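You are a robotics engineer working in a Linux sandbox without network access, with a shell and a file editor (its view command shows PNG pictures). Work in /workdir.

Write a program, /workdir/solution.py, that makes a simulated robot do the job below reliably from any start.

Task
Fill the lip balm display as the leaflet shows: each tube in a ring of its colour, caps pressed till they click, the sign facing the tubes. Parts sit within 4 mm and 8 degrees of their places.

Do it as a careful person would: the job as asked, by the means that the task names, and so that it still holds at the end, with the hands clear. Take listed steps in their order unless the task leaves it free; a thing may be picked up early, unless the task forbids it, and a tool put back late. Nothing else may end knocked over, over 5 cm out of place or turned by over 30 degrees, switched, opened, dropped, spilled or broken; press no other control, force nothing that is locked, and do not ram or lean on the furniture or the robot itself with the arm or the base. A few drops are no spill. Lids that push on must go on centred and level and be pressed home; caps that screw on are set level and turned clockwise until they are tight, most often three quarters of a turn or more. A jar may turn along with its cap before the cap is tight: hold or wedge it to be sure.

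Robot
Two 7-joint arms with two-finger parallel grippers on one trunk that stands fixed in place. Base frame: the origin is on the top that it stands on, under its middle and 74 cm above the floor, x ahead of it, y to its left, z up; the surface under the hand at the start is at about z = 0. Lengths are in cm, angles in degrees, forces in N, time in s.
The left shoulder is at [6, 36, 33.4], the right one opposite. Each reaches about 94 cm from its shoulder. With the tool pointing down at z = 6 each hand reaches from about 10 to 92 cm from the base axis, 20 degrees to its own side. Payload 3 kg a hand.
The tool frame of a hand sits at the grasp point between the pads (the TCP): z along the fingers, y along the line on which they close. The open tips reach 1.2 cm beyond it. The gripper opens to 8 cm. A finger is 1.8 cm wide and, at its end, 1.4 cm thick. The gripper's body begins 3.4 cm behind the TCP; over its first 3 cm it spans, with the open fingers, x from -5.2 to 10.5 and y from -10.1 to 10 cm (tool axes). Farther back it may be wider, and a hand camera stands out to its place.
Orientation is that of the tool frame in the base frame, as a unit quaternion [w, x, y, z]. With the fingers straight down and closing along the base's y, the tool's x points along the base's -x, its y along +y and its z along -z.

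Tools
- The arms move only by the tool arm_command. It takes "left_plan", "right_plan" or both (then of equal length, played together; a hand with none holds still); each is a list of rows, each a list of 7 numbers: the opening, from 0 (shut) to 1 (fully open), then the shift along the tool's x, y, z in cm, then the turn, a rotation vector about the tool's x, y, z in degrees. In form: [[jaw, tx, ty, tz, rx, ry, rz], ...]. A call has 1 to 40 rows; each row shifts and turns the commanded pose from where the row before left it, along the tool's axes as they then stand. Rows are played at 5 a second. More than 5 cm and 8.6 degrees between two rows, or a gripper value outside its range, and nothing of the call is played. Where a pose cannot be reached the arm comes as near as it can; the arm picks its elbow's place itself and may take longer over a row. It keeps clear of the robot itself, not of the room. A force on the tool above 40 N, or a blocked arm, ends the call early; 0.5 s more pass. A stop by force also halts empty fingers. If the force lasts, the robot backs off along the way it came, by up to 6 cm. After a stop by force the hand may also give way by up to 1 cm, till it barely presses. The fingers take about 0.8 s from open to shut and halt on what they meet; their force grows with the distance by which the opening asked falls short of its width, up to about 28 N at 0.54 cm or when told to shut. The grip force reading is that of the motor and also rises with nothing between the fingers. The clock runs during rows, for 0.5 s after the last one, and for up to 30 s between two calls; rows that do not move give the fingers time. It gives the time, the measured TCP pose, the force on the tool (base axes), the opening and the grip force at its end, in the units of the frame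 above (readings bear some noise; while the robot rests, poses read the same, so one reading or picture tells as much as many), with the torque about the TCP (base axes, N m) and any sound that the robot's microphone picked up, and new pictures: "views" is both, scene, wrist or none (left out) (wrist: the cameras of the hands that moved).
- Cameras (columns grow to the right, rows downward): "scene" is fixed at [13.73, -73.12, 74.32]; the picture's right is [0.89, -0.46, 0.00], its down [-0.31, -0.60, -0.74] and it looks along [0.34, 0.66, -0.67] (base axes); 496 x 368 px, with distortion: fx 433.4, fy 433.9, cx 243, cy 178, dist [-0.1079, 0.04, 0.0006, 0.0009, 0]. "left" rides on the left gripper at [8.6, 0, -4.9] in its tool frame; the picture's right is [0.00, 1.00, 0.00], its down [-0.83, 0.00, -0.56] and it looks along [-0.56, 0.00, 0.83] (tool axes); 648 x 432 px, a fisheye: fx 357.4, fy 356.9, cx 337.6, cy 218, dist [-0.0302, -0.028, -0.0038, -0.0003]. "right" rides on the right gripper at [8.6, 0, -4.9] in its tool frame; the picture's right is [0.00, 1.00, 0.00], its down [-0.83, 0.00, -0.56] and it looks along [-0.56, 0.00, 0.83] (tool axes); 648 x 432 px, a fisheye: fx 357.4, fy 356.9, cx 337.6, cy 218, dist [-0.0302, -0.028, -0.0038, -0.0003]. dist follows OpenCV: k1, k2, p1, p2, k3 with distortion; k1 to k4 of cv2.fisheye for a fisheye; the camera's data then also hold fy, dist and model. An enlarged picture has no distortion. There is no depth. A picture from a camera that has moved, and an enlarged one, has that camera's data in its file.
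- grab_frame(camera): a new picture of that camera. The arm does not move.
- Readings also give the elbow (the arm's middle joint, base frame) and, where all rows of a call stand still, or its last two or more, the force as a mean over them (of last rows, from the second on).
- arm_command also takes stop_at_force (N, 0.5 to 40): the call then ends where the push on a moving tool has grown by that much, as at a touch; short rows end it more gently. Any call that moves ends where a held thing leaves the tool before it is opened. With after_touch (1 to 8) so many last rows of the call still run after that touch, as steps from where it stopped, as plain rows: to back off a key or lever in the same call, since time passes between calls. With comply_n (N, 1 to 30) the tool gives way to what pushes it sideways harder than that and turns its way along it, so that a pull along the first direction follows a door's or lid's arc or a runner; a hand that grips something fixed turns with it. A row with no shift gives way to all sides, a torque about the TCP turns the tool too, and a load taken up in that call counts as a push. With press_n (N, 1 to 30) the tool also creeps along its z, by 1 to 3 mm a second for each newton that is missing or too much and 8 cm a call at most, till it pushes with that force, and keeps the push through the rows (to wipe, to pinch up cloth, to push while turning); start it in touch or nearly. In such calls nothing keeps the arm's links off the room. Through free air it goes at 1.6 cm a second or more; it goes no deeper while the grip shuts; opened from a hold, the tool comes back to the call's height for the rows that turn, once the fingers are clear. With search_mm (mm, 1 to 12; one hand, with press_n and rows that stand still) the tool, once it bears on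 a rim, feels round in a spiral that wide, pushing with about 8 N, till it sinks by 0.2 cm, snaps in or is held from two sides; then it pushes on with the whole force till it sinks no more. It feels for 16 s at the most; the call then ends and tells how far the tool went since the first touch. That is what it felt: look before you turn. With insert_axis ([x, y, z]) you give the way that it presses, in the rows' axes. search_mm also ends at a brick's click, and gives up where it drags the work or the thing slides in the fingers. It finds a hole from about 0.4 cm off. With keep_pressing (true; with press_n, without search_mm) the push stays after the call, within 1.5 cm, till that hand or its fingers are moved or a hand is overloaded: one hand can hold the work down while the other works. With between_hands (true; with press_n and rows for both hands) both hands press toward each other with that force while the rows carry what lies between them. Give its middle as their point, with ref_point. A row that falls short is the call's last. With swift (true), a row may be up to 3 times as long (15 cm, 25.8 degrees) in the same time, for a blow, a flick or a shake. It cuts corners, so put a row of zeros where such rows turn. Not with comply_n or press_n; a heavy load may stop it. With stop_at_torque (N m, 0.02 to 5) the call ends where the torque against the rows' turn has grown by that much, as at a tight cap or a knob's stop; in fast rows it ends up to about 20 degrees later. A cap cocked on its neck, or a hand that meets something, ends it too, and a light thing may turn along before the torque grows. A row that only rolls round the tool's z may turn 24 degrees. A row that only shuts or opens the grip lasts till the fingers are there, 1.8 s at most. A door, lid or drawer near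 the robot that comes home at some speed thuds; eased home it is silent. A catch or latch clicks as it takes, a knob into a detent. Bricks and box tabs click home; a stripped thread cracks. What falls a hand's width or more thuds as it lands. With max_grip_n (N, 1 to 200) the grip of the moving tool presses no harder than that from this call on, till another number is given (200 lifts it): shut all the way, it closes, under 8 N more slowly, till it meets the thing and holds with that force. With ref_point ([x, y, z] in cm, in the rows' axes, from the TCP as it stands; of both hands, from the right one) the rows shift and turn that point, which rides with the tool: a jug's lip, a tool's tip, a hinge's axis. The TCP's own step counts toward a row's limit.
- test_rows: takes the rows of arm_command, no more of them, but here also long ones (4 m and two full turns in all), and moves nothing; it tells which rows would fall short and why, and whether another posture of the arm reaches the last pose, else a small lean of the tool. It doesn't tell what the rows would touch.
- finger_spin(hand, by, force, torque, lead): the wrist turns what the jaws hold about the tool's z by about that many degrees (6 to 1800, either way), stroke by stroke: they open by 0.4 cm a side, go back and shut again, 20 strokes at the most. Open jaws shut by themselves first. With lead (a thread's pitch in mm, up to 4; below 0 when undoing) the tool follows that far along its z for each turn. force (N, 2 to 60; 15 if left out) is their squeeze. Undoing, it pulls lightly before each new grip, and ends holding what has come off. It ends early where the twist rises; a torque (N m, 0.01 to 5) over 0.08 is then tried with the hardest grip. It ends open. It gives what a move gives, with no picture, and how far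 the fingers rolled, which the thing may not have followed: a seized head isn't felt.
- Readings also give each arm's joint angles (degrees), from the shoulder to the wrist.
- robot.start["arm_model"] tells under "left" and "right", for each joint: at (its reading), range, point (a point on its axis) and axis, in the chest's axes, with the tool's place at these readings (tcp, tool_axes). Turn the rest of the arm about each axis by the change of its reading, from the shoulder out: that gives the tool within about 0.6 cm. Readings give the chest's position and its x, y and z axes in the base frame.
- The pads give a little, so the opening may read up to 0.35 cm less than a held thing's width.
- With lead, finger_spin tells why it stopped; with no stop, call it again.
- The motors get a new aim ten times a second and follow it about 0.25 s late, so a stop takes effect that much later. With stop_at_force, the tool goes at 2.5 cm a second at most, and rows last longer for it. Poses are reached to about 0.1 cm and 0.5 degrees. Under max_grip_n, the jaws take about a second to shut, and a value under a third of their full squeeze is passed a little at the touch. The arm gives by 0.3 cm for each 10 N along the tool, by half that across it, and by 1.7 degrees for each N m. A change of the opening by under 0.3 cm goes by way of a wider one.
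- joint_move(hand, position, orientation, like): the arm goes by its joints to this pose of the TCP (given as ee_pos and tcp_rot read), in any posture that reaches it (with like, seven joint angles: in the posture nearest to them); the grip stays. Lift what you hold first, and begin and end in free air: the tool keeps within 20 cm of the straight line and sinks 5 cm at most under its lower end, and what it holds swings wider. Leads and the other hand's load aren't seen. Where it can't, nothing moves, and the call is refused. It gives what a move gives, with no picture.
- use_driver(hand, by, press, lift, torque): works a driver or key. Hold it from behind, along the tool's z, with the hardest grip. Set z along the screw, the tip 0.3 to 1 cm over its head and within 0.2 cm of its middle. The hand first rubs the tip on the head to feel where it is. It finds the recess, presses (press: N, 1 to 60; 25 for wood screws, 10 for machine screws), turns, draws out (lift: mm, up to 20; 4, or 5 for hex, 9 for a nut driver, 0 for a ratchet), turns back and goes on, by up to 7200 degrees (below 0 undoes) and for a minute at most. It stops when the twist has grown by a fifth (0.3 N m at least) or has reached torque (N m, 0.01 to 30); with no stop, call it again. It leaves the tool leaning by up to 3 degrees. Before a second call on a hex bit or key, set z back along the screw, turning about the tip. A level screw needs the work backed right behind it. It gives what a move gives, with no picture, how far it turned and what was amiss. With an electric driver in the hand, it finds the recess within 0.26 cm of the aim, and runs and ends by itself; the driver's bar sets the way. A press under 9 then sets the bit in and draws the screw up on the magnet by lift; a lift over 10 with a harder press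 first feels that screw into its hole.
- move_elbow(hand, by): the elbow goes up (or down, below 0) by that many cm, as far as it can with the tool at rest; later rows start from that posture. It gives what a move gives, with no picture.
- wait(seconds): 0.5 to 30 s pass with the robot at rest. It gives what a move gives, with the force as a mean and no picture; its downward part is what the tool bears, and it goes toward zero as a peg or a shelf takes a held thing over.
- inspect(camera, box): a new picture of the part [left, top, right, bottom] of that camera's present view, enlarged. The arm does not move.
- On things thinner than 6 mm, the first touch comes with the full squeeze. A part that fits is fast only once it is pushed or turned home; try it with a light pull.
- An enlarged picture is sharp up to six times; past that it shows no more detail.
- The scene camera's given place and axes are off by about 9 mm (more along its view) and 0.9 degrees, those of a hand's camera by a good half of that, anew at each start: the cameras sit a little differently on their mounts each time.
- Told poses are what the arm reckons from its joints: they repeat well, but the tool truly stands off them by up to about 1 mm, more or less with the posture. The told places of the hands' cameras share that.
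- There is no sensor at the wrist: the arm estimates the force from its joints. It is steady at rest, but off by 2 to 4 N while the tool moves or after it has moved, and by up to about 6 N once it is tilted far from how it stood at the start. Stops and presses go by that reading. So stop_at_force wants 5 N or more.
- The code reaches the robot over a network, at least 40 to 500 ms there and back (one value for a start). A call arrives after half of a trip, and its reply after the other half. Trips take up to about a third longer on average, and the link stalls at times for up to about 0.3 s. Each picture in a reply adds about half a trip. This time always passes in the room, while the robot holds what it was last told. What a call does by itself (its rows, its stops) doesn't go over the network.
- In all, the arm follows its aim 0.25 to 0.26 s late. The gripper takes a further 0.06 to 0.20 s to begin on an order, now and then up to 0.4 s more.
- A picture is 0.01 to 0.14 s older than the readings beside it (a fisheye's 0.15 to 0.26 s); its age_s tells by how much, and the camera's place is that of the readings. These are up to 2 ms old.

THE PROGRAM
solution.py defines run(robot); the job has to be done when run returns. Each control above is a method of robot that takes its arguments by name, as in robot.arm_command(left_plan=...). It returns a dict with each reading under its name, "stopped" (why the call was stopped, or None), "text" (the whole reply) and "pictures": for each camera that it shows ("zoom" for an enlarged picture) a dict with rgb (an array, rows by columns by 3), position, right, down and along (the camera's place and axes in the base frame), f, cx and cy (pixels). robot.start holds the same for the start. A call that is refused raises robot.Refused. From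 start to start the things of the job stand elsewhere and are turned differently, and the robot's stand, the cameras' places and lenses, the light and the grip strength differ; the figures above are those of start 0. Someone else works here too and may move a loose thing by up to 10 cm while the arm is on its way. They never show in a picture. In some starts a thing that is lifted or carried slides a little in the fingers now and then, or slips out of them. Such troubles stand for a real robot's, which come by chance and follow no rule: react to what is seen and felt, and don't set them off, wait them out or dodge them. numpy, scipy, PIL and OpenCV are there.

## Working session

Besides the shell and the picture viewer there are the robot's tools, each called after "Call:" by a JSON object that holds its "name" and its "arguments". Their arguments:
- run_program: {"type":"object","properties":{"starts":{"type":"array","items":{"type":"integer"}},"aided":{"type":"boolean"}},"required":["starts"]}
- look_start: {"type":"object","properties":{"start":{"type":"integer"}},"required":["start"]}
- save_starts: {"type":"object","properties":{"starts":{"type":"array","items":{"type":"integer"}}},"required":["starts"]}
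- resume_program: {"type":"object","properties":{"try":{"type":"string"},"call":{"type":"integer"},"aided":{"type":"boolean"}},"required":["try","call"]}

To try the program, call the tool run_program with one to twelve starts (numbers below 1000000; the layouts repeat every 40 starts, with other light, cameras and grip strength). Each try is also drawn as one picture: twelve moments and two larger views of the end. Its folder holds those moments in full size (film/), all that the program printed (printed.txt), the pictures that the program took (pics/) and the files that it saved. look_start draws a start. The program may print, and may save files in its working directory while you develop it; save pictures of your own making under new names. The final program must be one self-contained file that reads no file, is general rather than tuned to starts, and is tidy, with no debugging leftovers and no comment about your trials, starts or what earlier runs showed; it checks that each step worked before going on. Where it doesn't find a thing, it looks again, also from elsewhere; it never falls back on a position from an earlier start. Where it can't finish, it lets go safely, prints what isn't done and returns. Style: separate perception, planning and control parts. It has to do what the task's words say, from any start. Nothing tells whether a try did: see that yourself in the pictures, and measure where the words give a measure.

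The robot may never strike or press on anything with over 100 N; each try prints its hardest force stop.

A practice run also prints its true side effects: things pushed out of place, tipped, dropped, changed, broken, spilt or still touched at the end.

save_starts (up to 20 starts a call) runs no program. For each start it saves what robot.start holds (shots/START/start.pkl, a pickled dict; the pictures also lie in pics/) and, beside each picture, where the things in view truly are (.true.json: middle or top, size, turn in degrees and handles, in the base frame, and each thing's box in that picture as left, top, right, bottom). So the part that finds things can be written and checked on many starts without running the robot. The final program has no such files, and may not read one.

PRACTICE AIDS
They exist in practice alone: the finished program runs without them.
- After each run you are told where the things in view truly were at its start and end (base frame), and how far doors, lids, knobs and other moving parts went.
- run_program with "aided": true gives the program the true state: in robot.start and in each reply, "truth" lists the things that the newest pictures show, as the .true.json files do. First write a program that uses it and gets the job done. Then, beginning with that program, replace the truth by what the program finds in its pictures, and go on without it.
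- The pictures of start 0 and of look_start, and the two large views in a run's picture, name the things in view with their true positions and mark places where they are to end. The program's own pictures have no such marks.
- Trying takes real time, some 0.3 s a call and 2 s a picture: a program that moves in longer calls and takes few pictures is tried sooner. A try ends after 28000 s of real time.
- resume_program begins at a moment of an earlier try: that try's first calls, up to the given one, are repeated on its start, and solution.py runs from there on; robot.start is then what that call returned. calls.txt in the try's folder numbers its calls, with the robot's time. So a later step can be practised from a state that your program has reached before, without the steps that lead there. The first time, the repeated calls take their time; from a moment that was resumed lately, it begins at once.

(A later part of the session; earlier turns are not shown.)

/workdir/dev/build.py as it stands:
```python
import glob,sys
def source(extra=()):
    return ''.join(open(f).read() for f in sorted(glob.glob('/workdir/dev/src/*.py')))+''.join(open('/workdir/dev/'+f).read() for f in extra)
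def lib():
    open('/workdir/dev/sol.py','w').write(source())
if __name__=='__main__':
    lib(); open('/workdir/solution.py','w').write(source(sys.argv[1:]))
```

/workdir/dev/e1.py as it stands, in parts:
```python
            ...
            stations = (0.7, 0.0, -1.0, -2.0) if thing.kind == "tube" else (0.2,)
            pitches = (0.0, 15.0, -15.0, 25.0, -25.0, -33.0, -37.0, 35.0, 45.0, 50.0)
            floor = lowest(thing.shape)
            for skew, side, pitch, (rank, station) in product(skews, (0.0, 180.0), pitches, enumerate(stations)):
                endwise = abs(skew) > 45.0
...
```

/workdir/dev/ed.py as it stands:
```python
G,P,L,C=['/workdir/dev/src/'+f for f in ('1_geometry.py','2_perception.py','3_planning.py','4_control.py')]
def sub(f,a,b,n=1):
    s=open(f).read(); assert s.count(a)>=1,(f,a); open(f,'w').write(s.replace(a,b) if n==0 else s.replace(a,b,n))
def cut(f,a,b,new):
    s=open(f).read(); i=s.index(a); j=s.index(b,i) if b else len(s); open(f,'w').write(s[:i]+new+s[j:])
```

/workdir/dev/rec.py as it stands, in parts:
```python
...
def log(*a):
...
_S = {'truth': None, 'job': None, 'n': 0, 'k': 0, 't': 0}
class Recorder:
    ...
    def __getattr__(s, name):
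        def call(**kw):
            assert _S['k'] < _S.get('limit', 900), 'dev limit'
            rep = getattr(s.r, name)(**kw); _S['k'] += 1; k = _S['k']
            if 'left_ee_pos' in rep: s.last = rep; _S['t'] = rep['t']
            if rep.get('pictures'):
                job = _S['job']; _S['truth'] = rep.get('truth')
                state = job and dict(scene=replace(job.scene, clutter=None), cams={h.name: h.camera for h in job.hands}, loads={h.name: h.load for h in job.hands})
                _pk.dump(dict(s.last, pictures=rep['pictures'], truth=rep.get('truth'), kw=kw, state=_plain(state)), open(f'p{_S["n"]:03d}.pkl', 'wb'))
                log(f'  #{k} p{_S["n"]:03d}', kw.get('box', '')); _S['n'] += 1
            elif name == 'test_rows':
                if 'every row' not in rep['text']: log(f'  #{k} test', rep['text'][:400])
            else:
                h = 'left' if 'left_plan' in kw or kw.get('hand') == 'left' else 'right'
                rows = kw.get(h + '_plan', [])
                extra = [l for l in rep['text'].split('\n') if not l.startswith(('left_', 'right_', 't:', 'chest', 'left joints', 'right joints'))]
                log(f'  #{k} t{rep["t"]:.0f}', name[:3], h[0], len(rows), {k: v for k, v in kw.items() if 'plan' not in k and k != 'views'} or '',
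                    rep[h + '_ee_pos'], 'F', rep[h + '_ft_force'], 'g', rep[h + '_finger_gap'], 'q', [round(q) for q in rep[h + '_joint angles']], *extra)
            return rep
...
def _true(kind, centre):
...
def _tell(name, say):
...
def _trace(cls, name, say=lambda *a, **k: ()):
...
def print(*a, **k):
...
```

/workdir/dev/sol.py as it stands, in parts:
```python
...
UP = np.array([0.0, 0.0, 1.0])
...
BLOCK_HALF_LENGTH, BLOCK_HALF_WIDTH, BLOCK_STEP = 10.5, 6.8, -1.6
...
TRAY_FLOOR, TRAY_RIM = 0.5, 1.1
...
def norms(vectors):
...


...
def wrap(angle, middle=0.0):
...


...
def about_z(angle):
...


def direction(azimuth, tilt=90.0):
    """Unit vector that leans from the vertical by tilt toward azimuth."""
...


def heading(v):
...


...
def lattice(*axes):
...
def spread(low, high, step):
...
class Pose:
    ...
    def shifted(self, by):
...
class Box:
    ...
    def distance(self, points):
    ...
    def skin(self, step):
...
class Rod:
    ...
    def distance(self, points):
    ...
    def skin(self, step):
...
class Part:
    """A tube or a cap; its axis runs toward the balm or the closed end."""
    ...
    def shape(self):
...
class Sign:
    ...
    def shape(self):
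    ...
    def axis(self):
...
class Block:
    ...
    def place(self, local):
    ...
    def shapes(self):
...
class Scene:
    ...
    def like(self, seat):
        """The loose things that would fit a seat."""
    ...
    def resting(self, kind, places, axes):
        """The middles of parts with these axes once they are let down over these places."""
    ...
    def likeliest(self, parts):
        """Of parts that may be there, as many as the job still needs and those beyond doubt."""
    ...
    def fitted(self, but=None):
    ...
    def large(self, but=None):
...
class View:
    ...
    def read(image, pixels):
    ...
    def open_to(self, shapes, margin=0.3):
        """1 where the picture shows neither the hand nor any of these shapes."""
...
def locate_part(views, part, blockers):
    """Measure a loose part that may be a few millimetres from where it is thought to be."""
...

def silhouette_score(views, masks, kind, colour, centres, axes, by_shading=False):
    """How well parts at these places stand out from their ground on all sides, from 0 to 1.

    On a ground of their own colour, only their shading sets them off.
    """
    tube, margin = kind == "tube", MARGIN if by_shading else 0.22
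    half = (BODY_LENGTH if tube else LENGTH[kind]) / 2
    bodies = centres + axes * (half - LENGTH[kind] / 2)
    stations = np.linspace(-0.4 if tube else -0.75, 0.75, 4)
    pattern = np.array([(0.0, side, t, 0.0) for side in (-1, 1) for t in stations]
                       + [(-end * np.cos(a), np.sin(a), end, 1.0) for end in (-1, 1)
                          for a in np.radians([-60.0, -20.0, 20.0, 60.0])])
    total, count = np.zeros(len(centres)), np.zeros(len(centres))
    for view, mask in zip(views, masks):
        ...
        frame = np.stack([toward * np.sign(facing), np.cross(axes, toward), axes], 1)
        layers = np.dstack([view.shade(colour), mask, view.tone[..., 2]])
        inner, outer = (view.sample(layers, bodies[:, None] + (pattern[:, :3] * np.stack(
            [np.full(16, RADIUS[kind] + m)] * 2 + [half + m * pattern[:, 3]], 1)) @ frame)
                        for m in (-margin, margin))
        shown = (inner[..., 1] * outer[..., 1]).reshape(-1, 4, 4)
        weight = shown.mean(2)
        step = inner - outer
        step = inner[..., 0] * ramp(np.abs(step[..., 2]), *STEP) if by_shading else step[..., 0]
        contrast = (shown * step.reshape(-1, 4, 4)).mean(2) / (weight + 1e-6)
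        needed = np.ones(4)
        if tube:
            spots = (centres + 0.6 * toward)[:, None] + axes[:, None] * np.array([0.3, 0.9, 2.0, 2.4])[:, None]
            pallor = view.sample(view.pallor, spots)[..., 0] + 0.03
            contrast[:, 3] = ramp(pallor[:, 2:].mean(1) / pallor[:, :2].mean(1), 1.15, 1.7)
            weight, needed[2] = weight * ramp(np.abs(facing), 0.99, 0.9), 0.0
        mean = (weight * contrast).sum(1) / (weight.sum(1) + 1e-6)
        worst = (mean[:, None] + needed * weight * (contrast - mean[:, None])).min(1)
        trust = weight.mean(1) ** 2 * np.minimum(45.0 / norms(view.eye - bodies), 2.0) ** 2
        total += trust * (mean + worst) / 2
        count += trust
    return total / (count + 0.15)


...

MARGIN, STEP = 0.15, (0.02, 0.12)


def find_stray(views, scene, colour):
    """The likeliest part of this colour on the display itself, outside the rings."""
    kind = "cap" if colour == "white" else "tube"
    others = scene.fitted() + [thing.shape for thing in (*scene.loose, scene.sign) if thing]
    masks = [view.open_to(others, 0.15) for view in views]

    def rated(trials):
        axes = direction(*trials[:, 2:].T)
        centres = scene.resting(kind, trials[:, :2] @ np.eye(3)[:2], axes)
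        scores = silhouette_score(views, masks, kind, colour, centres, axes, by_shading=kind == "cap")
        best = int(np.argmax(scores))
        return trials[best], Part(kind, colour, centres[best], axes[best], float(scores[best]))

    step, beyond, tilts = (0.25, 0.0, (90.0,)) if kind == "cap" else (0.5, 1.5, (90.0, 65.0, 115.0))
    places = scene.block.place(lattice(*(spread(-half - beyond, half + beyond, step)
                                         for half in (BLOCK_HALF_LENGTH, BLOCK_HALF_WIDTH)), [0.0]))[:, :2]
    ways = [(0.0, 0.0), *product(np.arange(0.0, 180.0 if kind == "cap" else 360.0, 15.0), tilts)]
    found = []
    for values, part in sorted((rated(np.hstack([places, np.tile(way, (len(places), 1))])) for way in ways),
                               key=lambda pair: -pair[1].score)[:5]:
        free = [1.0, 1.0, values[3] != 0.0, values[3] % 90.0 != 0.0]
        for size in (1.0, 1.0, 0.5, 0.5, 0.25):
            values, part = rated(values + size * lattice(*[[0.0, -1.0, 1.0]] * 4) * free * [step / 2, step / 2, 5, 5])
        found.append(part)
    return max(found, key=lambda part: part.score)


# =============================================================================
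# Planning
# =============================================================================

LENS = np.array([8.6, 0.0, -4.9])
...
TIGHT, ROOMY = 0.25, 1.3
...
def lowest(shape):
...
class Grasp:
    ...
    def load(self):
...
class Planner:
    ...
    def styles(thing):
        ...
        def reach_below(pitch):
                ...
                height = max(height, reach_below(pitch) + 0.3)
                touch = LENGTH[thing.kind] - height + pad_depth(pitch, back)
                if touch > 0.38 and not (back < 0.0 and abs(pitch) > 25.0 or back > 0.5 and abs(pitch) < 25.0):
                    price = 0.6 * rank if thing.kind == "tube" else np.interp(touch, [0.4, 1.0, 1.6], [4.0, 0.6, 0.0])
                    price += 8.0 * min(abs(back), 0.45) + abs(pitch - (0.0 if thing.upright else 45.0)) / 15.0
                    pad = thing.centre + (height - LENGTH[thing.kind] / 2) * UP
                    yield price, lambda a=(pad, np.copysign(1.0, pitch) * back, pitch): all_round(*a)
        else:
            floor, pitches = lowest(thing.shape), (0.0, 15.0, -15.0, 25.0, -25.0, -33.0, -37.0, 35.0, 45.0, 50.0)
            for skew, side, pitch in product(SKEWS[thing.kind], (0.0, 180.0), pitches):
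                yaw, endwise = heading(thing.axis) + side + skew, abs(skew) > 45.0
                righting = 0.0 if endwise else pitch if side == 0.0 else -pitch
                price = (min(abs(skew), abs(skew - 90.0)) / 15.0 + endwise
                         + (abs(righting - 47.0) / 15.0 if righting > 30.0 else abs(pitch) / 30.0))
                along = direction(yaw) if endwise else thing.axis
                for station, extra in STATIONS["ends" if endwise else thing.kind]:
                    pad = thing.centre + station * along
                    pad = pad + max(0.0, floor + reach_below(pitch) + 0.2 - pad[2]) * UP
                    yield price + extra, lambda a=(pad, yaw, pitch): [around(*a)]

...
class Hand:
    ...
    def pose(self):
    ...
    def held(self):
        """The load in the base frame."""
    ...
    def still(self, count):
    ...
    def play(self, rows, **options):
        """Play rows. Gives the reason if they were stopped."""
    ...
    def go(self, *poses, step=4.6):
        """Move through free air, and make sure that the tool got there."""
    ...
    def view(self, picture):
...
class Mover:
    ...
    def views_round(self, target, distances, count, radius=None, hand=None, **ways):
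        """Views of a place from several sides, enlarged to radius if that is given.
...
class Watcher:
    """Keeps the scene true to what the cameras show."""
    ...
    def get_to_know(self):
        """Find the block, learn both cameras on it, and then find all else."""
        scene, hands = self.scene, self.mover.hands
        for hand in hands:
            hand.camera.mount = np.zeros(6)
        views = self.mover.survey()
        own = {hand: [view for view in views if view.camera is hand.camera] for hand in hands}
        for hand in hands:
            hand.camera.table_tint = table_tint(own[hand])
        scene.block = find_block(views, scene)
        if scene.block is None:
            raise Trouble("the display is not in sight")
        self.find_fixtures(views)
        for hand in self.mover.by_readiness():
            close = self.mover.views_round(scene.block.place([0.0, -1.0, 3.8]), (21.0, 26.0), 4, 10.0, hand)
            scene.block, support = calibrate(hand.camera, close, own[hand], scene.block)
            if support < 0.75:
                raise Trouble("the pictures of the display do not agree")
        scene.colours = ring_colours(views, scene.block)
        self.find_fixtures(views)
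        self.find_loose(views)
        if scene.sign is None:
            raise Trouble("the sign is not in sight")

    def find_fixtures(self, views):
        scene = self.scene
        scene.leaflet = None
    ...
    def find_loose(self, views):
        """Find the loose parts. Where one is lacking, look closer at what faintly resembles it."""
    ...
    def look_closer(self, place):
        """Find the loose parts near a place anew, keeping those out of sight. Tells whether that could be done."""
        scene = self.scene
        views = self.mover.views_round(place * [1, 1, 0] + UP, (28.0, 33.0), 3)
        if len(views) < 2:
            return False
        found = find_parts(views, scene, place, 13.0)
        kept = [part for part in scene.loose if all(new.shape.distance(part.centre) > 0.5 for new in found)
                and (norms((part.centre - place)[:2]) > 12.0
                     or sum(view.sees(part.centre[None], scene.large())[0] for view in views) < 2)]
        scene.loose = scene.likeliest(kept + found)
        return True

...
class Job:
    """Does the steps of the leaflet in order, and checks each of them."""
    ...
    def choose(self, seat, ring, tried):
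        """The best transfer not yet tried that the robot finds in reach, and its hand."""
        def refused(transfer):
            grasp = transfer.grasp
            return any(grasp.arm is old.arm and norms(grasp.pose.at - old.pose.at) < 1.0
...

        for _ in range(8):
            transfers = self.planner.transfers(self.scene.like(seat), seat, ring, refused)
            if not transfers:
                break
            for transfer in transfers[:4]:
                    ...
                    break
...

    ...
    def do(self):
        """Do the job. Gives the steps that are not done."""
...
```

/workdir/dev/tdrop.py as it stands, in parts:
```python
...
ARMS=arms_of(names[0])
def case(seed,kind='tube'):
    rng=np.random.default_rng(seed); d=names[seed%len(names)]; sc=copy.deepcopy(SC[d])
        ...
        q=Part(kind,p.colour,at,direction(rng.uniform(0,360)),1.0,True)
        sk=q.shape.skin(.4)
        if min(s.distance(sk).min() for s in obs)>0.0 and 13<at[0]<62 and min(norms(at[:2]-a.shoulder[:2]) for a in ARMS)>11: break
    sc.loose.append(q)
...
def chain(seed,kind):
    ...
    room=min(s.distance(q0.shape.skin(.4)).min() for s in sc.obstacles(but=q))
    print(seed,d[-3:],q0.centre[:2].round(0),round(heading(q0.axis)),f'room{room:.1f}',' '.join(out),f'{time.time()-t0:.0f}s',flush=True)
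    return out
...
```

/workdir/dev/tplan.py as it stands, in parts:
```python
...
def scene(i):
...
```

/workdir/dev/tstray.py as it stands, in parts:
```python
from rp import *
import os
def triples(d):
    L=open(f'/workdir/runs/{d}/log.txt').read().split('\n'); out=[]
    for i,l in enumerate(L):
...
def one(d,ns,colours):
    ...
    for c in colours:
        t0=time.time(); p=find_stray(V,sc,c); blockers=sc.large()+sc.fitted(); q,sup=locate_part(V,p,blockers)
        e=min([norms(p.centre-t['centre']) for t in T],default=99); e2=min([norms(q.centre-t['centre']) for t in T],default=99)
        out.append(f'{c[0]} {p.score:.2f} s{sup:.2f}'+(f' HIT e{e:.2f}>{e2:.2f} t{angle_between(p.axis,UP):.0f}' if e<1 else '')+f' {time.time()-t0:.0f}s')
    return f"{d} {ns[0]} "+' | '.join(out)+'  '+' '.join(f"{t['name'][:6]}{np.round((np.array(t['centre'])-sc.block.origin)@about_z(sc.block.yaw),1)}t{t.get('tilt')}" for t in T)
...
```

View /workdir/dev/v.png

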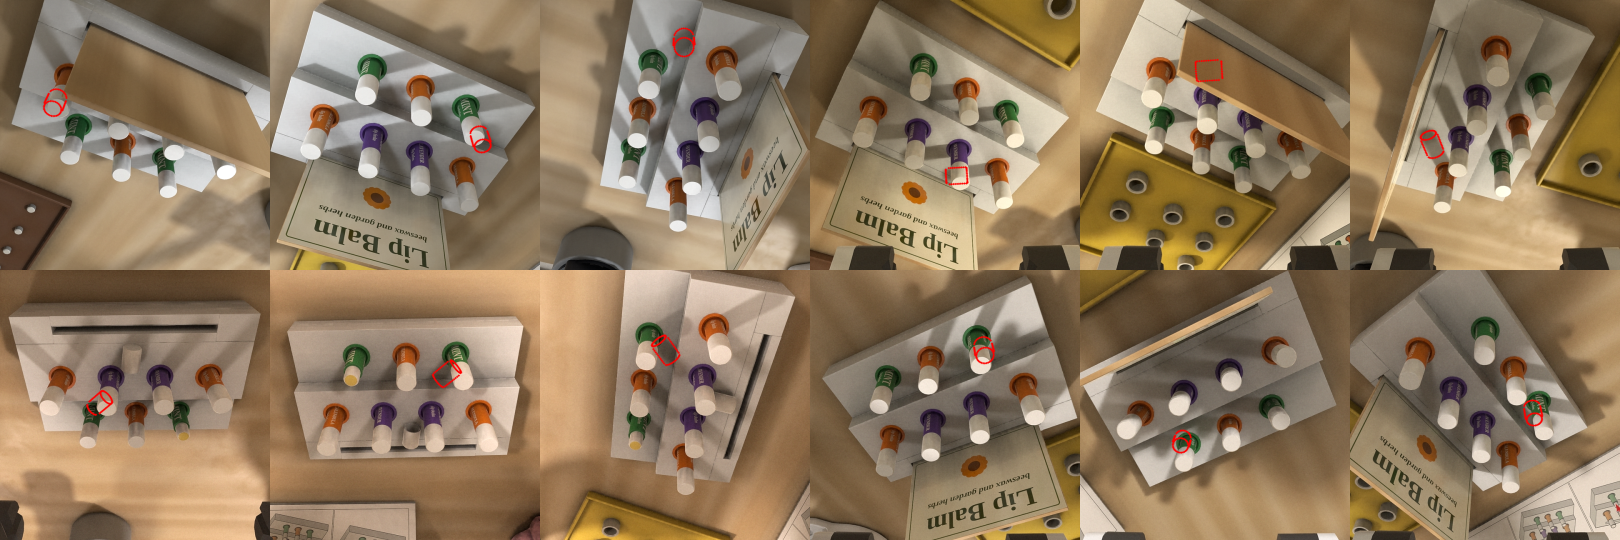

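```bash
cd /workdir/dev; export OMP_NUM_THREADS=1; cat > e6.py <<'E'
from ed import *
sub(P,"    return total / (count + 0.15)","    return total / (count + (2.5 if by_shading else 0.15))")
sub(P,"MARGIN if by_shading else 0.22","0.15 if by_shading else 0.22")
sub(P,"*STEP) if by_shading","0.02, 0.12) if by_shading")
cut(P,'''

MARGIN, STEP =''',None,'''

def find_stray(views, scene, colour):
    """A part of this colour that has come to rest on the display itself, or None."""
    kind = "cap" if colour == "white" else "tube"
    others = scene.fitted() + [thing.shape for thing in (*scene.loose, scene.sign) if thing]
    masks = [view.open_to(others, 0.15) for view in views]

    def rated(trials):
        axes = direction(*trials[:, 2:].T)
        centres = scene.resting(kind, trials[:, :2] @ np.eye(3)[:2], axes)
        scores = silhouette_score(views, masks, kind, colour, centres, axes, by_shading=kind == "cap")
        scores *= np.min([shape.distance(centres) for shape in others + scene.robot], axis=0) > 0.5
        best = int(np.argmax(scores))
        return trials[best], Part(kind, colour, centres[best], axes[best], float(scores[best]))

    step, beyond, tilts = (0.25, 0.0, (90.0,)) if kind == "cap" else (0.5, 1.5, (90.0, 65.0, 115.0))
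    places = scene.block.place(lattice(*(spread(-half - beyond, half + beyond, step)
                                         for half in (BLOCK_HALF_LENGTH, BLOCK_HALF_WIDTH)), [0.0]))[:, :2]
    ways = [(0.0, 0.0), *product(np.arange(0.0, 180.0 if kind == "cap" else 360.0, 15.0), tilts)]
    found = []
    for values, part in sorted((rated(np.hstack([places, np.tile(way, (len(places), 1))])) for way in ways),
                               key=lambda pair: -pair[1].score)[:6]:
        steps = np.array([step / 2, step / 2, 5.0 * (values[3] != 0.0), 5.0 * (values[3] % 90.0 != 0.0)])
        for size in (1.0, 1.0, 0.5, 0.5, 0.25):
            values, part = rated(values + size * steps * lattice(*[[0.0, -1.0, 1.0]] * 4))
        part, support = locate_part(views, part, others + scene.block.shapes())
        found.append(replace(part, score=support * (part.score > 0.3)))
    part = max(found, key=lambda part: part.score)
    return part if part.score > 0.0 else None
''')
E
python e6.py; python - <<'E'
s=open('tstray.py').read()
s=s.replace("p=find_stray(V,sc,c); blockers=sc.large()+sc.fitted(); q,sup=locate_part(V,p,blockers)","p=q=find_stray(V,sc,c)\n        if p is None: out.append(c[0]+' -'); continue\n        sup=0")
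s=s.replace(" s{sup:.2f}","").replace(">{e2:.2f}","")
open('tstray.py','w').write(s)
E
time python tstray.py w 14 '025_*' '024_start259' '023_start24[78]' | cut -c5-70 | paste - - | column -t -s$'\t'; python tstray.py opg 2 '025_start25[058]' '024_start259'
```

```text
025_start250 58 o 0.30 10s | p 0.30 8s | g 0.30 6s  
025_start250 75 o 0.24 9s | p 0.24 9s | g 0.24 7s  lip ba[-1.6  5.5  5.5]t0
025_start255 88 o 0.21 6s | p 0.21 6s | g 0.21 6s  
025_start255 133 o 0.28 5s | p 0.28 6s | g 0.28 5s  
025_start258 40 o 0.19 7s | p 0.19 7s | g 0.19 8s  
025_start258 140 o 0.35 7s | p 0.33 6s | g 0.35 7s  
024_start259 40 o 0.16 6s | p 0.16 7s | g 0.16 8s  
024_start259 85 o 0.20 7s | p 0.20 10s | g 0.20 7s  bash: column: command not found

real	2m24.548s
user	4m40.938s
sys	0m0.688s
```

```bash
cd /workdir/dev; export OMP_NUM_THREADS=1; cat > e7.py <<'E'
from ed import *
sub(P,"centres, axes, by_shading=False):","centres, axes, on_display=False):")
sub(P,"    On a ground of their own colour, only their shading sets them off.","    On the white display only its shading sets a cap off, and shadows mislead: it takes more views to be sure.")
sub(P,'''    tube, margin = kind == "tube", 0.15 if by_shading else 0.22
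''','''    tube, by_shading = kind == "tube", on_display and kind == "cap"
    margin = 0.15 if by_shading else 0.22
''')
sub(P,"(2.5 if by_shading else 0.15)","(2.5 if on_display else 0.15)")
sub(P,'by_shading=kind == "cap")','on_display=True)')
E
python e7.py; time python tstray.py w 8 '025_*' '023_start24[78]' | cut -c10-60 | paste - - ; python tstray.py op 1 '025_start25[058]' '024_start259'
```

```text
244 132 w 0.40 5s  	250 58 w 0.28 4s  
250 75 w 0.68 HIT e0.11 t0 5s  lip ba[-1.6  5.5  5.	250 98 w 0.81 HIT e0.05 t0 3s  lip ba[-1.6  5.5  5.
250 221 w 0.76 HIT e0.05 t0 3s  lip ba[-1.6  5.5  5	250 239 w 0.79 HIT e0.03 t0 5s  lip ba[-1.6  5.5  5
250 254 w 0.57 HIT e0.12 t0 4s  lip ba[-1.6  5.6  5	250 269 w 0.73 HIT e0.04 t0 4s  lip ba[-1.6  5.5  5
250 290 w 0.80 HIT e0.04 t0 3s  lip ba[-1.6  5.5  5	251 71 w 0.39 4s  
251 147 w 0.33 4s  	253 118 w 0.28 4s  
254 115 w 0.21 5s  	255 88 w 0.21 5s  
255 133 w 0.21 4s  	257 70 w 0.42 HIT e0.60 t90 5s  lip ba[-0.3  3.2  5
257 147 w 0.68 HIT e0.04 t90 4s  lip ba[-0.3  3.2  	257 165 w 0.59 HIT e0.10 t90 4s  lip ba[-0.3  3.2  
257 183 w 0.70 HIT e0.04 t90 4s  lip ba[-0.4  3.3  	257 204 w 0.35 HIT e0.58 t90 4s  lip ba[-0.3  3.2  
257 222 w 0.65 HIT e0.06 t90 4s  lip ba[-0.4  3.2  	257 240 w 0.70 HIT e0.10 t90 6s  lip ba[-0.3  3.2  
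257 261 w 0.64 HIT e0.04 t90 4s  lip ba[-0.4  3.3  	258 40 w 0.26 6s  
258 140 w 0.36 4s  	247 58 w 0.24 5s  
247 132 w 0.19 5s  	248 121 w 0.28 5s  
248 130 w 0.25 6s  	
025_start250 58 o - | p -  
025_start255 88 o - | p -  
025_start258 40 o - | p -  
024_start259 40 o 0.15 13s | p -  
real	1m8.080s
user	2m11.666s
sys	0m0.586s
```

```bash
cd /workdir/dev; export OMP_NUM_THREADS=1; cat > e8.py <<'E'
from ed import *
cut(P,'''        part, support = locate_part(views, part, others + scene.block.shapes())''',None,'''        if part.score > 0.3:
            found.append(locate_part(views, part, others + scene.block.shapes()))
    part, support = max(found, key=lambda result: result[1])
    return replace(part, score=1.0) if support > 0.48 else None
''')
sub(P,'''    found = []
    for values, part in sorted(''','''    found = [(None, 0.0)]
    for values, part in sorted(''')
sub(L,'''                    pad = pad + max(0.0, floor + reach_below(pitch) + 0.2 - pad[2]) * UP''','''                    pad = pad + max(0.0, floor + reach_below(pitch) - pad[2]) * UP''')
sub(L,'''            floor, pitches = lowest(thing.shape), (0.0, 15.0, -15.0, 25.0, -25.0, -33.0, -37.0, 35.0, 45.0, 50.0)
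''','''            pitches = (0.0, 15.0, -15.0, 25.0, -25.0, -33.0, -37.0, 35.0, 45.0, 50.0)
            floor = lowest(thing.shape) + (0.2 if lowest(thing.shape) < TRAY_RIM else TIGHT + 0.12)
''')
sub(C,'''        self.find_fixtures(views)
        self.find_loose(views)

    def look_round''','''        self.find_fixtures(views)
        self.find_loose(views)
        self.look_on_display()

    def look_on_display(self):
        """Find the parts that are lacking because they have fallen on the display itself."""
        scene = self.scene
        lacking = scene.lacking([part for part in scene.loose if part.score > 0.5])
        if lacking:
            views = self.mover.views_round(scene.block.place([0.0, 0.0, 4.5]), (26.0, 30.0), 6, 11.5)
            strays = [find_stray(views, scene, colour) for colour in lacking]
            scene.loose = scene.likeliest(scene.loose + [part for part in strays if part])

    def look_round''')
sub(C,'''                and (norms((part.centre - place)[:2]) > 12.0
''','''                and (norms((part.centre - place)[:2]) > 12.0 or part in scene.strays()
''')
sub(C,'''            transfers = self.planner.transfers(self.scene.like(seat), seat, ring, refused)
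''','''            things = self.scene.like(seat)
            strays = [part for part in self.scene.strays() if part in things]
            transfers = (self.planner.transfers(strays, seat, ring, refused)
                         or self.planner.transfers(things, seat, ring, refused))
''')
E
python e8.py; python - <<'E'
s=open('tdrop.py').read()
s=s.replace("def case(seed,kind='tube'):","import os\nON=os.environ.get('ON')\ndef case(seed,kind='tube'):")
s=s.replace("        sk=q.shape.skin(.4)\n","""        if ON:
            at=sc.block.place([rng.uniform(-10,10),rng.uniform(-6.3,6.3),0]); ax=[q.axis,UP,-UP][rng.choice(3,p=[.6,.2,.2] if kind=='cap' else [.9,.1,0])]
            q=Part(kind,p.colour,sc.resting(kind,at[None],ax[None])[0]+.01*UP,ax,1.0,True)
            if abs(sc.floor(at[None])[0]-lowest(q.shape))>.1: continue
        sk=q.shape.skin(.4)
""")
s=s.replace("print(seed,d[-3:],q0.centre[:2].round(0),round(heading(q0.axis)),","print(seed,d[-3:],ring,*((((q0.centre-sc.block.origin)@about_z(sc.block.yaw)).round(1),round(wrap(heading(q0.axis)-sc.block.yaw)),round(q0.axis[2])) if ON else (q0.centre[:2].round(0),round(heading(q0.axis)))),")
open('tdrop.py','w').write(s)
E
time ON=1 python tdrop.py cap 0 50 | cut -c1-130; ON=1 python tdrop.py tube 0 40 | grep -E "FAIL|LOOP|Counter"
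```

```text
1 241 3 [-0.2  5.5  5.4] 45 0 room-0.0 l45g3.2>-33U seat 1s
2 242 5 [-8.5 -1.5  5.3] 40 0 room-0.1 l25g3.2>25L l-25g3.2>53U seat 7s
0 240 5 [-5.6  2.7  5.4] 175 0 room-0.1 r-15g2.7>0L l50g3.2>-34U seat 14s
3 243 5 [1.4 2.9 5.6] 101 -1 room-0.0 l50g2.4>-20L r45g3.2>-33U seat 13s
4 245 5 [0.4 1.8 5.8] -115 -1 room0.1 FAIL 19s
6 247 3 [ 8.7 -1.2  5.4] -49 0 room-0.0 r50g3.2>-34U seat 1s
7 248 6 [-9.9  4.   5.7] -4 1 room0.1 seat 0s
8 266 5 [ 6.3 -1.   5.4] 2 0 room0.0 l-15g3.7>0L r50g3.2>-34U seat 4s
9 269 2 [7.2 5.3 5.5] 68 0 room0.1 r50g3.2>-34U seat 1s
10 249 5 [3.8 4.3 5.5] 168 0 room0.1 l15g3.7>0L r45g3.2>-33U seat 3s
5 246 4 [3.6 5.3 5.3] 23 0 room-0.1 FAIL 26s
12 256 4 [8.5 4.8 5.5] -167 0 room0.1 r15g3.2>15L l45g3.2>-33U seat 5s
11 252 0 [-2.5 -1.7  3.6] 2 0 room-0.7 FAIL 21s
14 260 1 [5.2 2.7 5.5] -72 0 room0.0 l0g3.7>0L r-25g3.2>53U seat 8s
15 262 6 [-9.6  4.9  5.4] -23 0 room0.0 l0g3.2>0L r50g3.2>-34U seat 3s
13 259 6 [ 2.3 -6.3  3.9] -172 -1 room0.1 l60g3.2>-30L r45g3.2>-33U seat 22s
16 264 3 [7.5 4.5 5.5] 141 0 room0.1 l50g4.1>-34U seat 2s
17 265 5 [ 6.6 -5.8  3.7] 9 0 room0.1 l-37g3.7>47U seat 1s
18 267 6 [ 9.  -6.   3.9] 91 1 room0.1 seat 1s
19 270 4 [4.3 1.5 5.5] -45 0 room0.1 FAIL 18s
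21 241 2 [-2.7 -3.4  3.8] -162 -1 room-0.0 l40g3.2>-30L l-15g3.2>-15L l45g3.2>-33U seat 4s
20 240 6 [ 3.3 -2.4  3.8] 90 1 room-0.1 FAIL 33s
23 243 0 [-2.2 -5.1  3.6] 119 0 room-0.0 l-25g4.1>53U seat 1s
24 245 2 [ 7.5 -5.2  4. ] 65 1 room0.1 seat 0s
25 246 3 [ 5.  -0.5  5.5] -91 1 room-0.1 seat 0s
26 247 6 [ 5.3 -4.7  3.8] 4 -1 room-0.7 FAIL 14s
27 248 0 [-9.8 -3.8  3.7] -80 0 room0.1 l0g3.7>0L l45g3.2>-33U seat 1s
28 266 4 [7.5 5.7 5.4] 51 0 room0.0 l-25g3.7>53U seat 0s
29 269 6 [-2.1 -1.5  5.5] 106 0 room0.1 l-15g3.7>-15L l45g3.2>-33U seat 4s
30 249 0 [-3.5 -4.9  3.7] 72 0 room0.1 l-25g3.7>53U seat 0s
22 242 5 [-2.8 -5.   3.8] -91 1 room-0.1 FAIL 33s
31 252 3 [-4.4 -1.5  5.4] -89 0 room-0.1 l45g3.2>-33U seat 1s
33 259 6 [-9.7  3.4  5.7] -172 -1 room0.1 r50g3.2>-20L r45g3.2>-33U seat 16s
34 260 0 [7.6 5.  5.5] 14 0 room0.0 r-37g2.4>47U seat 1s
32 256 6 [9.3 2.2 5.7] 33 -1 room0.1 l50g3.2>-20L r45g3.2>-33U seat 18s
36 264 2 [0.7 4.7 5.5] -43 0 room0.1 l0g4.1>0L l45g3.2>-33U seat 8s
37 265 1 [ 9.6 -5.5  3.7] 172 0 room0.1 l0g3.2>0L l45g3.2>-33U seat 2s
38 267 1 [ 2.7 -3.9  3.7] -44 0 room0.1 l50g3.3>-34U seat 1s
35 262 0 [-0.9  5.1  5.7] 178 -1 room0.0 r50g3.2>-20L r50g3.2>-34U seat 19s
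40 240 3 [-7.4 -5.9  3.6] -127 0 room-0.1 r45g3.2>-33U seat 0s
39 270 6 [-7.  -3.4  3.9] -85 -1 room0.1 FAIL 13s
42 242 0 [-7.5 -1.4  5.3] 105 0 room-0.1 l0g3.7>0L l45g3.2>-33U seat 2s
41 241 4 [-9.9 -4.   3.8] -162 -1 room-0.0 FAIL 15s
44 245 4 [ 4.3 -6.1  4. ] 65 1 room0.1 seat 1s
45 246 6 [9.5 4.1 5.3] -23 0 room-0.1 l-15g2.9>57U seat 1s
46 247 3 [ 0.8 -1.6  5.6] -176 1 room-0.0 seat 1s
47 248 0 [-6.   4.5  5.5] 111 0 room0.1 r50g3.2>-34U seat 0s
48 266 0 [ 9.  -5.4  3.6] 58 0 room0.0 r-25g4.1>53U seat 1s
49 269 0 [5.5 6.2 5.5] 104 0 room0.1 r45g3.2>-33U seat 1s
43 243 3 [ 0.4 -0.   5.4] 61 0 room-0.0 FAIL 16s
Counter({('seat', 2): 17, ('seat', 1): 16, ('FAIL', 0): 10, ('seat', 0): 6, ('seat', 3): 1})
5 246 4 [3.6 5.3 5.3] 23 0 room-0.1 FAIL 18s
11 252 0 [-2.5 -1.7  3.5] 2 0 room-0.8 FAIL 17s
20 240 6 [ 3.3 -2.4  3.5] -4 0 room-0.2 FAIL 21s
25 246 3 [ 5.  -0.5  5.3] -133 0 room-0.1 FAIL 20s
Counter({('seat', 1): 18, ('seat', 2): 6, ('FAIL', 0): 4, ('seat', 0): 4})
real	3m16.324s
user	6m23.268s
sys	0m0.442s
```

```bash
cd /workdir/dev; cat > x5.py <<'E'
_sight = Watcher.sight_block
def _dropping(self, hand):
    rng = _S['rng']
    if hand.load.kind != 'sign' and _S['drops'] < 3 and rng.random() < (0.25 if hand.load.kind == 'tube' else 0.45):
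        _S['drops'] += 1; log('INJECT', hand.load.name)
        to = self.scene.block.place([rng.uniform(-8.5, 8.5), rng.uniform(-5.5, 5.5), 0.0]) - hand.held.centre
        hand.go(hand.pose.shifted(to * [1, 1, 0] - (3.5 if hand.load.kind == 'cap' else 1.0) * UP), step=1.5)
        hand.play([[(hand.gap + 0.6) / 8, 0, 0, 0, 0, 0, 0]] * 3 + hand.still(4))
    return _sight(self, hand)
Watcher.sight_block = _dropping
_trace(Watcher, 'look_on_display')
_tell('find_stray', lambda r, v, s, c: (c, len(v), r and (r.centre, r.axis, _true(r.kind, r.centre))))
_choose = Job.choose
def _once(self, *a):
    try: return _choose(self, *a)
    except Surprise:
        _S['none'] = _S.get('none', 0) + 1
        assert _S['none'] < 2, 'gave up'
        raise
Job.choose = _once
def run(robot):
    _S['rng'] = np.random.default_rng(int(abs(sum(robot.start['left_ee_pos']) * 1000 + robot.start['pictures']['left']['rgb'].sum()))); _S['drops'] = 0; _S['limit'] = 750
    job = _S['job'] = Job(Recorder(robot)); job.STEPS = job.STEPS[:8]
    job.finish = lambda: None
    try: print('undone', job.do())
    except Exception as e: log(_tb.format_exc()); print(repr(e))
    print('t', _S['t'], 'pics', _S['n'], 'calls', _S['k'], 'drops', _S['drops'])
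E
python build.py rec.py x5.py
```

```text
(no output)
```

Call:
{"name": "run_program", "arguments": {"starts": [261,263,268,271,272,273], "aided": true}}

```text
start 261: the program ran to its end; ended at 1183 s after 569 calls; force stops 0; side effects: none; picture: runs/026_start261/film.png
truly, at the start (base frame, cm): display block middle [32.6, -1.4, 2.3], turned 88.0 degrees; orange lip balm middle [20.9, -9.8, 3.0], turned -38.0 degrees; purple lip balm middle [26.9, -17.6, 3.0], turned -61.0 degrees; purple lip balm middle [20.7, -1.6, 3.0], turned -59.0 degrees; orange lip balm middle [51.1, -33.6, 3.0], turned 32.0 degrees; green lip balm middle [50.6, -28.3, 3.0], turned 14.0 degrees; orange lip balm middle [40.9, -14.8, 3.0], turned 139.0 degrees; green lip balm middle [23.2, -34.7, 3.0], turned 7.0 degrees; lip balm sign middle [43.5, 23.5, 6.5], turned -90.0 degrees; lip balm cap middle [45.3, 11.2, 1.1], turned -54.0 degrees; lip balm cap middle [24.9, 36.6, 1.1], turned -174.0 degrees; lip balm cap middle [49.7, 27.2, 1.1], turned 89.0 degrees; lip balm cap middle [51.3, -1.7, 1.1], turned -154.0 degrees; lip balm cap middle [40.4, 17.4, 1.6], turned -4.0 degrees; lip balm cap middle [22.3, 13.7, 1.1], turned -112.0 degrees; lip balm cap middle [11.1, 4.8, 1.1], turned -86.0 degrees
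truly, at the end (base frame, cm): display block middle [32.6, -1.4, 2.3], turned 88.0 degrees; orange lip balm middle [32.0, 5.6, 6.0], turned 3.0 degrees; purple lip balm middle [31.7, 1.0, 6.0], turned -74.0 degrees; purple lip balm middle [31.5, -3.6, 6.0], turned -28.0 degrees; orange lip balm middle [51.1, -33.6, 3.0], turned 32.0 degrees; green lip balm middle [50.6, -28.3, 3.0], turned 14.0 degrees; orange lip balm middle [31.4, -8.2, 6.0], turned 136.0 degrees; green lip balm middle [23.2, -34.7, 3.0], turned 7.0 degrees; lip balm sign middle [43.5, 23.5, 6.5], turned -90.0 degrees; lip balm cap middle [27.4, -6.7, 5.4], turned 75.0 degrees; lip balm cap middle [24.9, 36.6, 1.1], turned -174.0 degrees; lip balm cap middle [31.7, 1.0, 8.7], turned 167.0 degrees; lip balm cap middle [31.4, -8.2, 8.7], turned 144.0 degrees; lip balm cap middle [40.4, 17.4, 1.6], turned -4.0 degrees; lip balm cap middle [31.5, -3.6, 8.7], turned 84.0 degrees; lip balm cap middle [32.0, 5.6, 8.7], turned -168.0 degrees
@197 the white cap slipped from the fingers
@280 the white cap slipped from the fingers
@408 the white cap slipped from the fingers
@569 undone []
@569 t 1182.2 pics 161 calls 569 drops 3

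start 263: the program ran to its end; ended at 970 s after 528 calls; force stops 0; side effects: none; picture: runs/026_start263/film.png
truly, at the start (base frame, cm): display block middle [22.1, -12.4, 2.3], turned -91.0 degrees; orange lip balm middle [50.4, -20.8, 3.0], turned 100.0 degrees; purple lip balm middle [37.6, -27.3, 3.0], turned 147.0 degrees; purple lip balm middle [25.5, -26.7, 3.0], turned 27.0 degrees; orange lip balm middle [45.5, -26.3, 3.0], turned 133.0 degrees; green lip balm middle [20.9, -37.7, 3.0], turned 75.0 degrees; orange lip balm middle [50.5, -35.0, 3.0], turned -158.0 degrees; green lip balm middle [38.6, -33.0, 3.5], turned 135.0 degrees; lip balm sign middle [43.5, 18.5, 6.5], turned -90.0 degrees; lip balm cap middle [40.2, 30.2, 1.1], turned -86.0 degrees; lip balm cap middle [51.4, 20.2, 1.1], turned 127.0 degrees; lip balm cap middle [43.0, -12.8, 1.1], turned 171.0 degrees; lip balm cap middle [22.6, 18.9, 1.1], turned 31.0 degrees; lip balm cap middle [24.2, 1.2, 1.1], turned 61.0 degrees; lip balm cap middle [38.4, 11.7, 1.6], turned -32.0 degrees; lip balm cap middle [50.1, 15.4, 1.1], turned 67.0 degrees
truly, at the end (base frame, cm): display block middle [22.1, -12.4, 2.3], turned -91.0 degrees; orange lip balm middle [23.1, -5.6, 6.0], turned 19.0 degrees; purple lip balm middle [23.1, -10.2, 6.0], turned 146.0 degrees; purple lip balm middle [23.1, -14.8, 6.0], turned 16.0 degrees; orange lip balm middle [23.1, -19.4, 6.0], turned 121.0 degrees; green lip balm middle [20.9, -37.7, 3.0], turned 75.0 degrees; orange lip balm middle [50.5, -35.0, 3.0], turned -158.0 degrees; green lip balm middle [38.6, -33.0, 3.5], turned 135.0 degrees; lip balm sign middle [43.5, 18.5, 6.5], turned -90.0 degrees; lip balm cap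 middle [23.1, -19.4, 8.7], turned -116.0 degrees; lip balm cap middle [16.7, -24.3, 0.8], turned -39.0 degrees; lip balm cap middle [23.1, -5.6, 8.7], turned 161.0 degrees; lip balm cap middle [23.1, -14.8, 8.7], turned 41.0 degrees; lip balm cap middle [23.1, -10.2, 8.7], turned -143.0 degrees; yellow parts tray middle [36.5, -39.5, 1.0], turned -90.0 degrees; green face cloth middle [32.9, -62.5, 3.1], its own corners [[35.6, -58.0, 0.3], [25.6, -59.2, 0.3], [26.8, -67.5, 0.3], [43.4, -61.8, 0.5]], 18% lying open
@139 the orange tube slipped from the fingers
@273 the white cap slipped from the fingers
@347 the white cap slipped from the fingers
@528 undone []
@528 t 969.4 pics 150 calls 528 drops 3

start 268: the program ran to its end; ended at 853 s after 470 calls; force stops 0; side effects: none; picture: runs/026_start268/film.png
truly, at the start (base frame, cm): display block middle [39.9, -4.9, 2.3], turned 44.0 degrees; orange lip balm middle [22.4, -12.6, 3.0], turned 20.0 degrees; purple lip balm middle [50.4, -40.3, 3.0], turned -147.0 degrees; purple lip balm middle [30.5, -34.7, 3.5], turned 122.0 degrees; orange lip balm middle [48.1, -22.6, 3.0], turned 14.0 degrees; green lip balm middle [38.2, -36.6, 3.5], turned -4.0 degrees; orange lip balm middle [24.2, -5.6, 3.0], turned -73.0 degrees; green lip balm middle [45.0, -35.6, 3.5], turned -73.0 degrees; lip balm sign middle [43.5, 28.5, 6.5], turned -90.0 degrees; lip balm cap middle [51.4, 23.8, 1.1], turned 72.0 degrees; lip balm cap middle [23.6, -0.4, 1.1], turned 153.0 degrees; lip balm cap middle [19.0, 17.4, 1.1], turned 26.0 degrees; lip balm cap middle [21.9, 29.1, 1.1], turned -75.0 degrees; lip balm cap middle [37.3, 43.0, 1.1], turned 150.0 degrees; lip balm cap middle [23.3, 22.6,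 1.1], turned 164.0 degrees; lip balm cap middle [51.2, 31.9, 1.1], turned -105.0 degrees
truly, at the end (base frame, cm): display block middle [39.9, -4.9, 2.3], turned 44.0 degrees; orange lip balm middle [22.4, -12.6, 3.0], turned 20.0 degrees; purple lip balm middle [37.5, -5.8, 6.0], turned -72.0 degrees; purple lip balm middle [40.8, -2.6, 6.0], turned -175.0 degrees; orange lip balm middle [34.2, -9.0, 6.0], turned 49.0 degrees; green lip balm middle [38.2, -36.6, 3.5], turned -4.0 degrees; orange lip balm middle [44.1, 0.7, 6.0], turned -100.0 degrees; green lip balm middle [45.0, -35.6, 3.5], turned -73.0 degrees; lip balm sign middle [43.5, 28.5, 6.5], turned -90.0 degrees; lip balm cap middle [34.2, -9.0, 8.7], turned 171.0 degrees; lip balm cap middle [21.4, 3.0, 0.8], turned 137.0 degrees; lip balm cap middle [40.8, -2.6, 8.7], turned -10.0 degrees; lip balm cap middle [21.9, 29.1, 1.1], turned -75.0 degrees; lip balm cap middle [44.1, 0.7, 8.7], turned 145.0 degrees; lip balm cap middle [23.3, 22.6, 1.1], turned 164.0 degrees; lip balm cap middle [37.5, -5.8, 8.7], turned -38.0 degrees
@169 the white cap slipped from the fingers
@267 the white cap slipped from the fingers
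@470 undone []
@470 t 852.5 pics 128 calls 470 drops 2

start 271: the program ran to its end; ended at 1225 s after 622 calls; force stops 0; side effects: none; picture: runs/026_start271/film.png
truly, at the start (base frame, cm): display block middle [34.2, -0.2, 2.3], turned -86.0 degrees; orange lip balm middle [52.0, -2.4, 3.0], turned -123.0 degrees; purple lip balm middle [21.8, -26.6, 3.0], turned -10.0 degrees; purple lip balm middle [43.0, -14.6, 3.0], turned 113.0 degrees; orange lip balm middle [49.9, -30.1, 3.0], turned 61.0 degrees; green lip balm middle [18.2, -13.4, 3.0], turned 156.0 degrees; orange lip balm middle [33.1, -39.7, 3.5], turned -151.0 degrees; green lip balm middle [26.9, -40.4, 3.5], turned -14.0 degrees; lip balm sign middle [41.7, 30.2, 6.5], turned -92.0 degrees; lip balm cap middle [36.3, 37.8, 1.6], turned 84.0 degrees; lip balm cap middle [51.8, 15.0, 1.1], turned -22.0 degrees; lip balm cap middle [23.2, 14.9, 1.1], turned -9.0 degrees; lip balm cap middle [50.6, 33.8, 1.1], turned -111.0 degrees; lip balm cap middle [47.4, 13.8, 1.1], turned 171.0 degrees; lip balm cap middle [35.7, 22.5, 1.6], turned 135.0 degrees; display leaflet middle [64.4, -17.1, 13.3], turned -90.0 degrees
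truly, at the end (base frame, cm): display block middle [34.2, -0.2, 2.3], turned -86.0 degrees; orange lip balm middle [35.8, -7.0, 6.0], turned 162.0 degrees; purple lip balm middle [35.0, 2.1, 6.0], turned -141.0 degrees; purple lip balm middle [35.4, -2.5, 6.0], turned -14.0 degrees; orange lip balm middle [34.7, 6.7, 6.0], turned 135.0 degrees; green lip balm middle [18.2, -13.4, 3.0], turned 156.0 degrees; orange lip balm middle [33.1, -39.7, 3.5], turned -151.0 degrees; green lip balm middle [26.9, -40.4, 3.5], turned -14.0 degrees; lip balm sign middle [41.7, 30.2, 6.5], turned -92.0 degrees; lip balm cap middle [36.3, 37.8, 1.6], turned 84.0 degrees; lip balm cap middle [34.7, 6.7, 8.7], turned 23.0 degrees; lip balm cap middle [15.0, 17.6, 1.1], turned -113.0 degrees; lip balm cap middle [35.8, -7.0, 8.7], turned -47.0 degrees; lip balm cap middle [35.4, -2.5, 8.7], turned -57.0 degrees; lip balm cap middle [35.0, 2.1, 8.7], turned -175.0 degrees; lip balm cap middle [35.7, 22.5, 1.6], turned 135.0 degrees
@100 the purple tube slipped from the fingers
@175 the purple tube slipped from the fingers
@274 the purple tube slipped from the fingers
@622 undone []
@622 t 1224.9 pics 167 calls 622 drops 3

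start 272: the program ran to its end; ended at 1234 s after 608 calls; force stops 0; side effects: none; picture: runs/026_start272/film.png
truly, at the start (base frame, cm): display block middle [33.6, -2.6, 2.3], turned -23.0 degrees; orange lip balm middle [37.8, -23.5, 3.0], turned -147.0 degrees; purple lip balm middle [51.0, -28.6, 3.0], turned 126.0 degrees; purple lip balm middle [47.6, -17.7, 3.0], turned -23.0 degrees; orange lip balm middle [39.3, -52.2, 3.0], turned -168.0 degrees; green lip balm middle [46.9, -26.5, 3.0], turned 4.0 degrees; orange lip balm middle [38.8, -37.6, 3.5], turned 81.0 degrees; green lip balm middle [22.9, -36.2, 3.0], turned -62.0 degrees; lip balm sign middle [43.5, 20.5, 6.5], turned -90.0 degrees; lip balm cap middle [50.5, 11.1, 1.1], turned -61.0 degrees; lip balm cap middle [40.3, 29.1, 1.6], turned -161.0 degrees; lip balm cap middle [24.7, 17.0, 1.1], turned 91.0 degrees; lip balm cap middle [36.3, -18.3, 1.1], turned 110.0 degrees; lip balm cap middle [37.7, 24.5, 1.6], turned -63.0 degrees; lip balm cap middle [22.2, 11.6, 1.1], turned -33.0 degrees; lip balm cap middle [38.4, 15.4, 1.6], turned 44.0 degrees
truly, at the end (base frame, cm): display block middle [33.6, -2.6, 2.3], turned -23.0 degrees; orange lip balm middle [27.7, 1.0, 6.0], turned -139.0 degrees; purple lip balm middle [36.1, -2.7, 6.0], turned -138.0 degrees; purple lip balm middle [31.9, -0.8, 6.0], turned 45.0 degrees; orange lip balm middle [40.4, -4.3, 6.0], turned -71.0 degrees; green lip balm middle [46.9, -26.5, 3.0], turned 4.0 degrees; orange lip balm middle [38.8, -37.6, 3.5], turned 81.0 degrees; green lip balm middle [22.9, -36.2, 3.0], turned -62.0 degrees; lip balm sign middle [43.5, 20.5, 6.5], turned -90.0 degrees; lip balm cap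 middle [27.7, 1.0, 8.7], turned -105.0 degrees; lip balm cap middle [13.4, -10.2, 0.8], turned -58.0 degrees; lip balm cap middle [40.4, -4.3, 8.7], turned 28.0 degrees; lip balm cap middle [31.9, -0.8, 8.7], turned 149.0 degrees; lip balm cap middle [36.1, -2.7, 8.7], turned 84.0 degrees; lip balm cap middle [34.6, -17.2, 1.1], turned -157.0 degrees; lip balm cap middle [35.9, -23.8, 0.8], turned -74.0 degrees
@226 the white cap slipped from the fingers
@301 the cap's top was in doubt
@349 the white cap slipped from the fingers
@475 the cap's top was in doubt
@501 the white cap slipped from the fingers
@579 the cap's top was in doubt
@608 undone []
@608 t 1233.9 pics 162 calls 608 drops 3

start 273: the program ran to its end; ended at 1093 s after 579 calls; force stops 0; side effects: none; picture: runs/026_start273/film.png
truly, at the start (base frame, cm): display block middle [31.4, -1.3, 2.3], turned -74.0 degrees; orange lip balm middle [49.3, 1.5, 3.0], turned 158.0 degrees; purple lip balm middle [19.5, -19.7, 3.0], turned 76.0 degrees; purple lip balm middle [38.1, -35.0, 3.5], turned 84.0 degrees; orange lip balm middle [49.0, -33.9, 3.0], turned 173.0 degrees; green lip balm middle [32.5, -16.2, 3.0], turned 42.0 degrees; orange lip balm middle [46.9, -42.8, 3.0], turned 51.0 degrees; green lip balm middle [17.1, -28.2, 3.0], turned 106.0 degrees; lip balm sign middle [43.5, 28.5, 6.5], turned -90.0 degrees; lip balm cap middle [50.7, 29.4, 1.1], turned -84.0 degrees; lip balm cap middle [34.0, 20.2, 1.6], turned -128.0 degrees; lip balm cap middle [51.1, 35.6, 1.1], turned 60.0 degrees; lip balm cap middle [22.8, 28.4, 1.1], turned -16.0 degrees; lip balm cap middle [44.9, 5.6, 1.1], turned -25.0 degrees; lip balm cap middle [21.0, 18.8, 1.1], turned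 98.0 degrees; lip balm cap middle [21.7, 35.7, 1.1], turned 67.0 degrees
truly, at the end (base frame, cm): display block middle [31.3, -1.2, 2.3], turned -74.0 degrees; orange lip balm middle [30.4, 5.7, 6.0], turned -114.0 degrees; purple lip balm middle [33.0, -3.2, 6.0], turned 32.0 degrees; purple lip balm middle [31.6, 1.3, 6.0], turned 8.0 degrees; orange lip balm middle [34.2, -7.6, 6.0], turned -141.0 degrees; green lip balm middle [32.5, -16.2, 3.0], turned 42.0 degrees; green lip balm middle [17.1, -28.2, 3.0], turned 106.0 degrees; lip balm sign middle [43.5, 28.5, 6.5], turned -90.0 degrees; lip balm cap middle [13.0, 1.6, 0.8], turned -74.0 degrees; lip balm cap middle [34.2, -7.6, 8.7], turned -112.0 degrees; lip balm cap middle [31.6, 1.3, 8.7], turned 5.0 degrees; lip balm cap middle [22.8, 28.4, 1.1], turned -16.0 degrees; lip balm cap middle [30.4, 5.7, 8.7], turned 41.0 degrees; lip balm cap middle [33.0, -3.2, 8.7], turned 74.0 degrees; lip balm cap middle [21.7, 35.7, 1.1], turned 67.0 degrees; yellow parts tray middle [35.8, -29.1, 1.0], turned -89.0 degrees
@115 the purple tube is not in its place
@240 the purple tube slipped from the fingers
@419 the white cap slipped from the fingers
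@499 the white cap is no longer as it was seen
@579 undone []
@579 t 1093.0 pics 160 calls 579 drops 3
```

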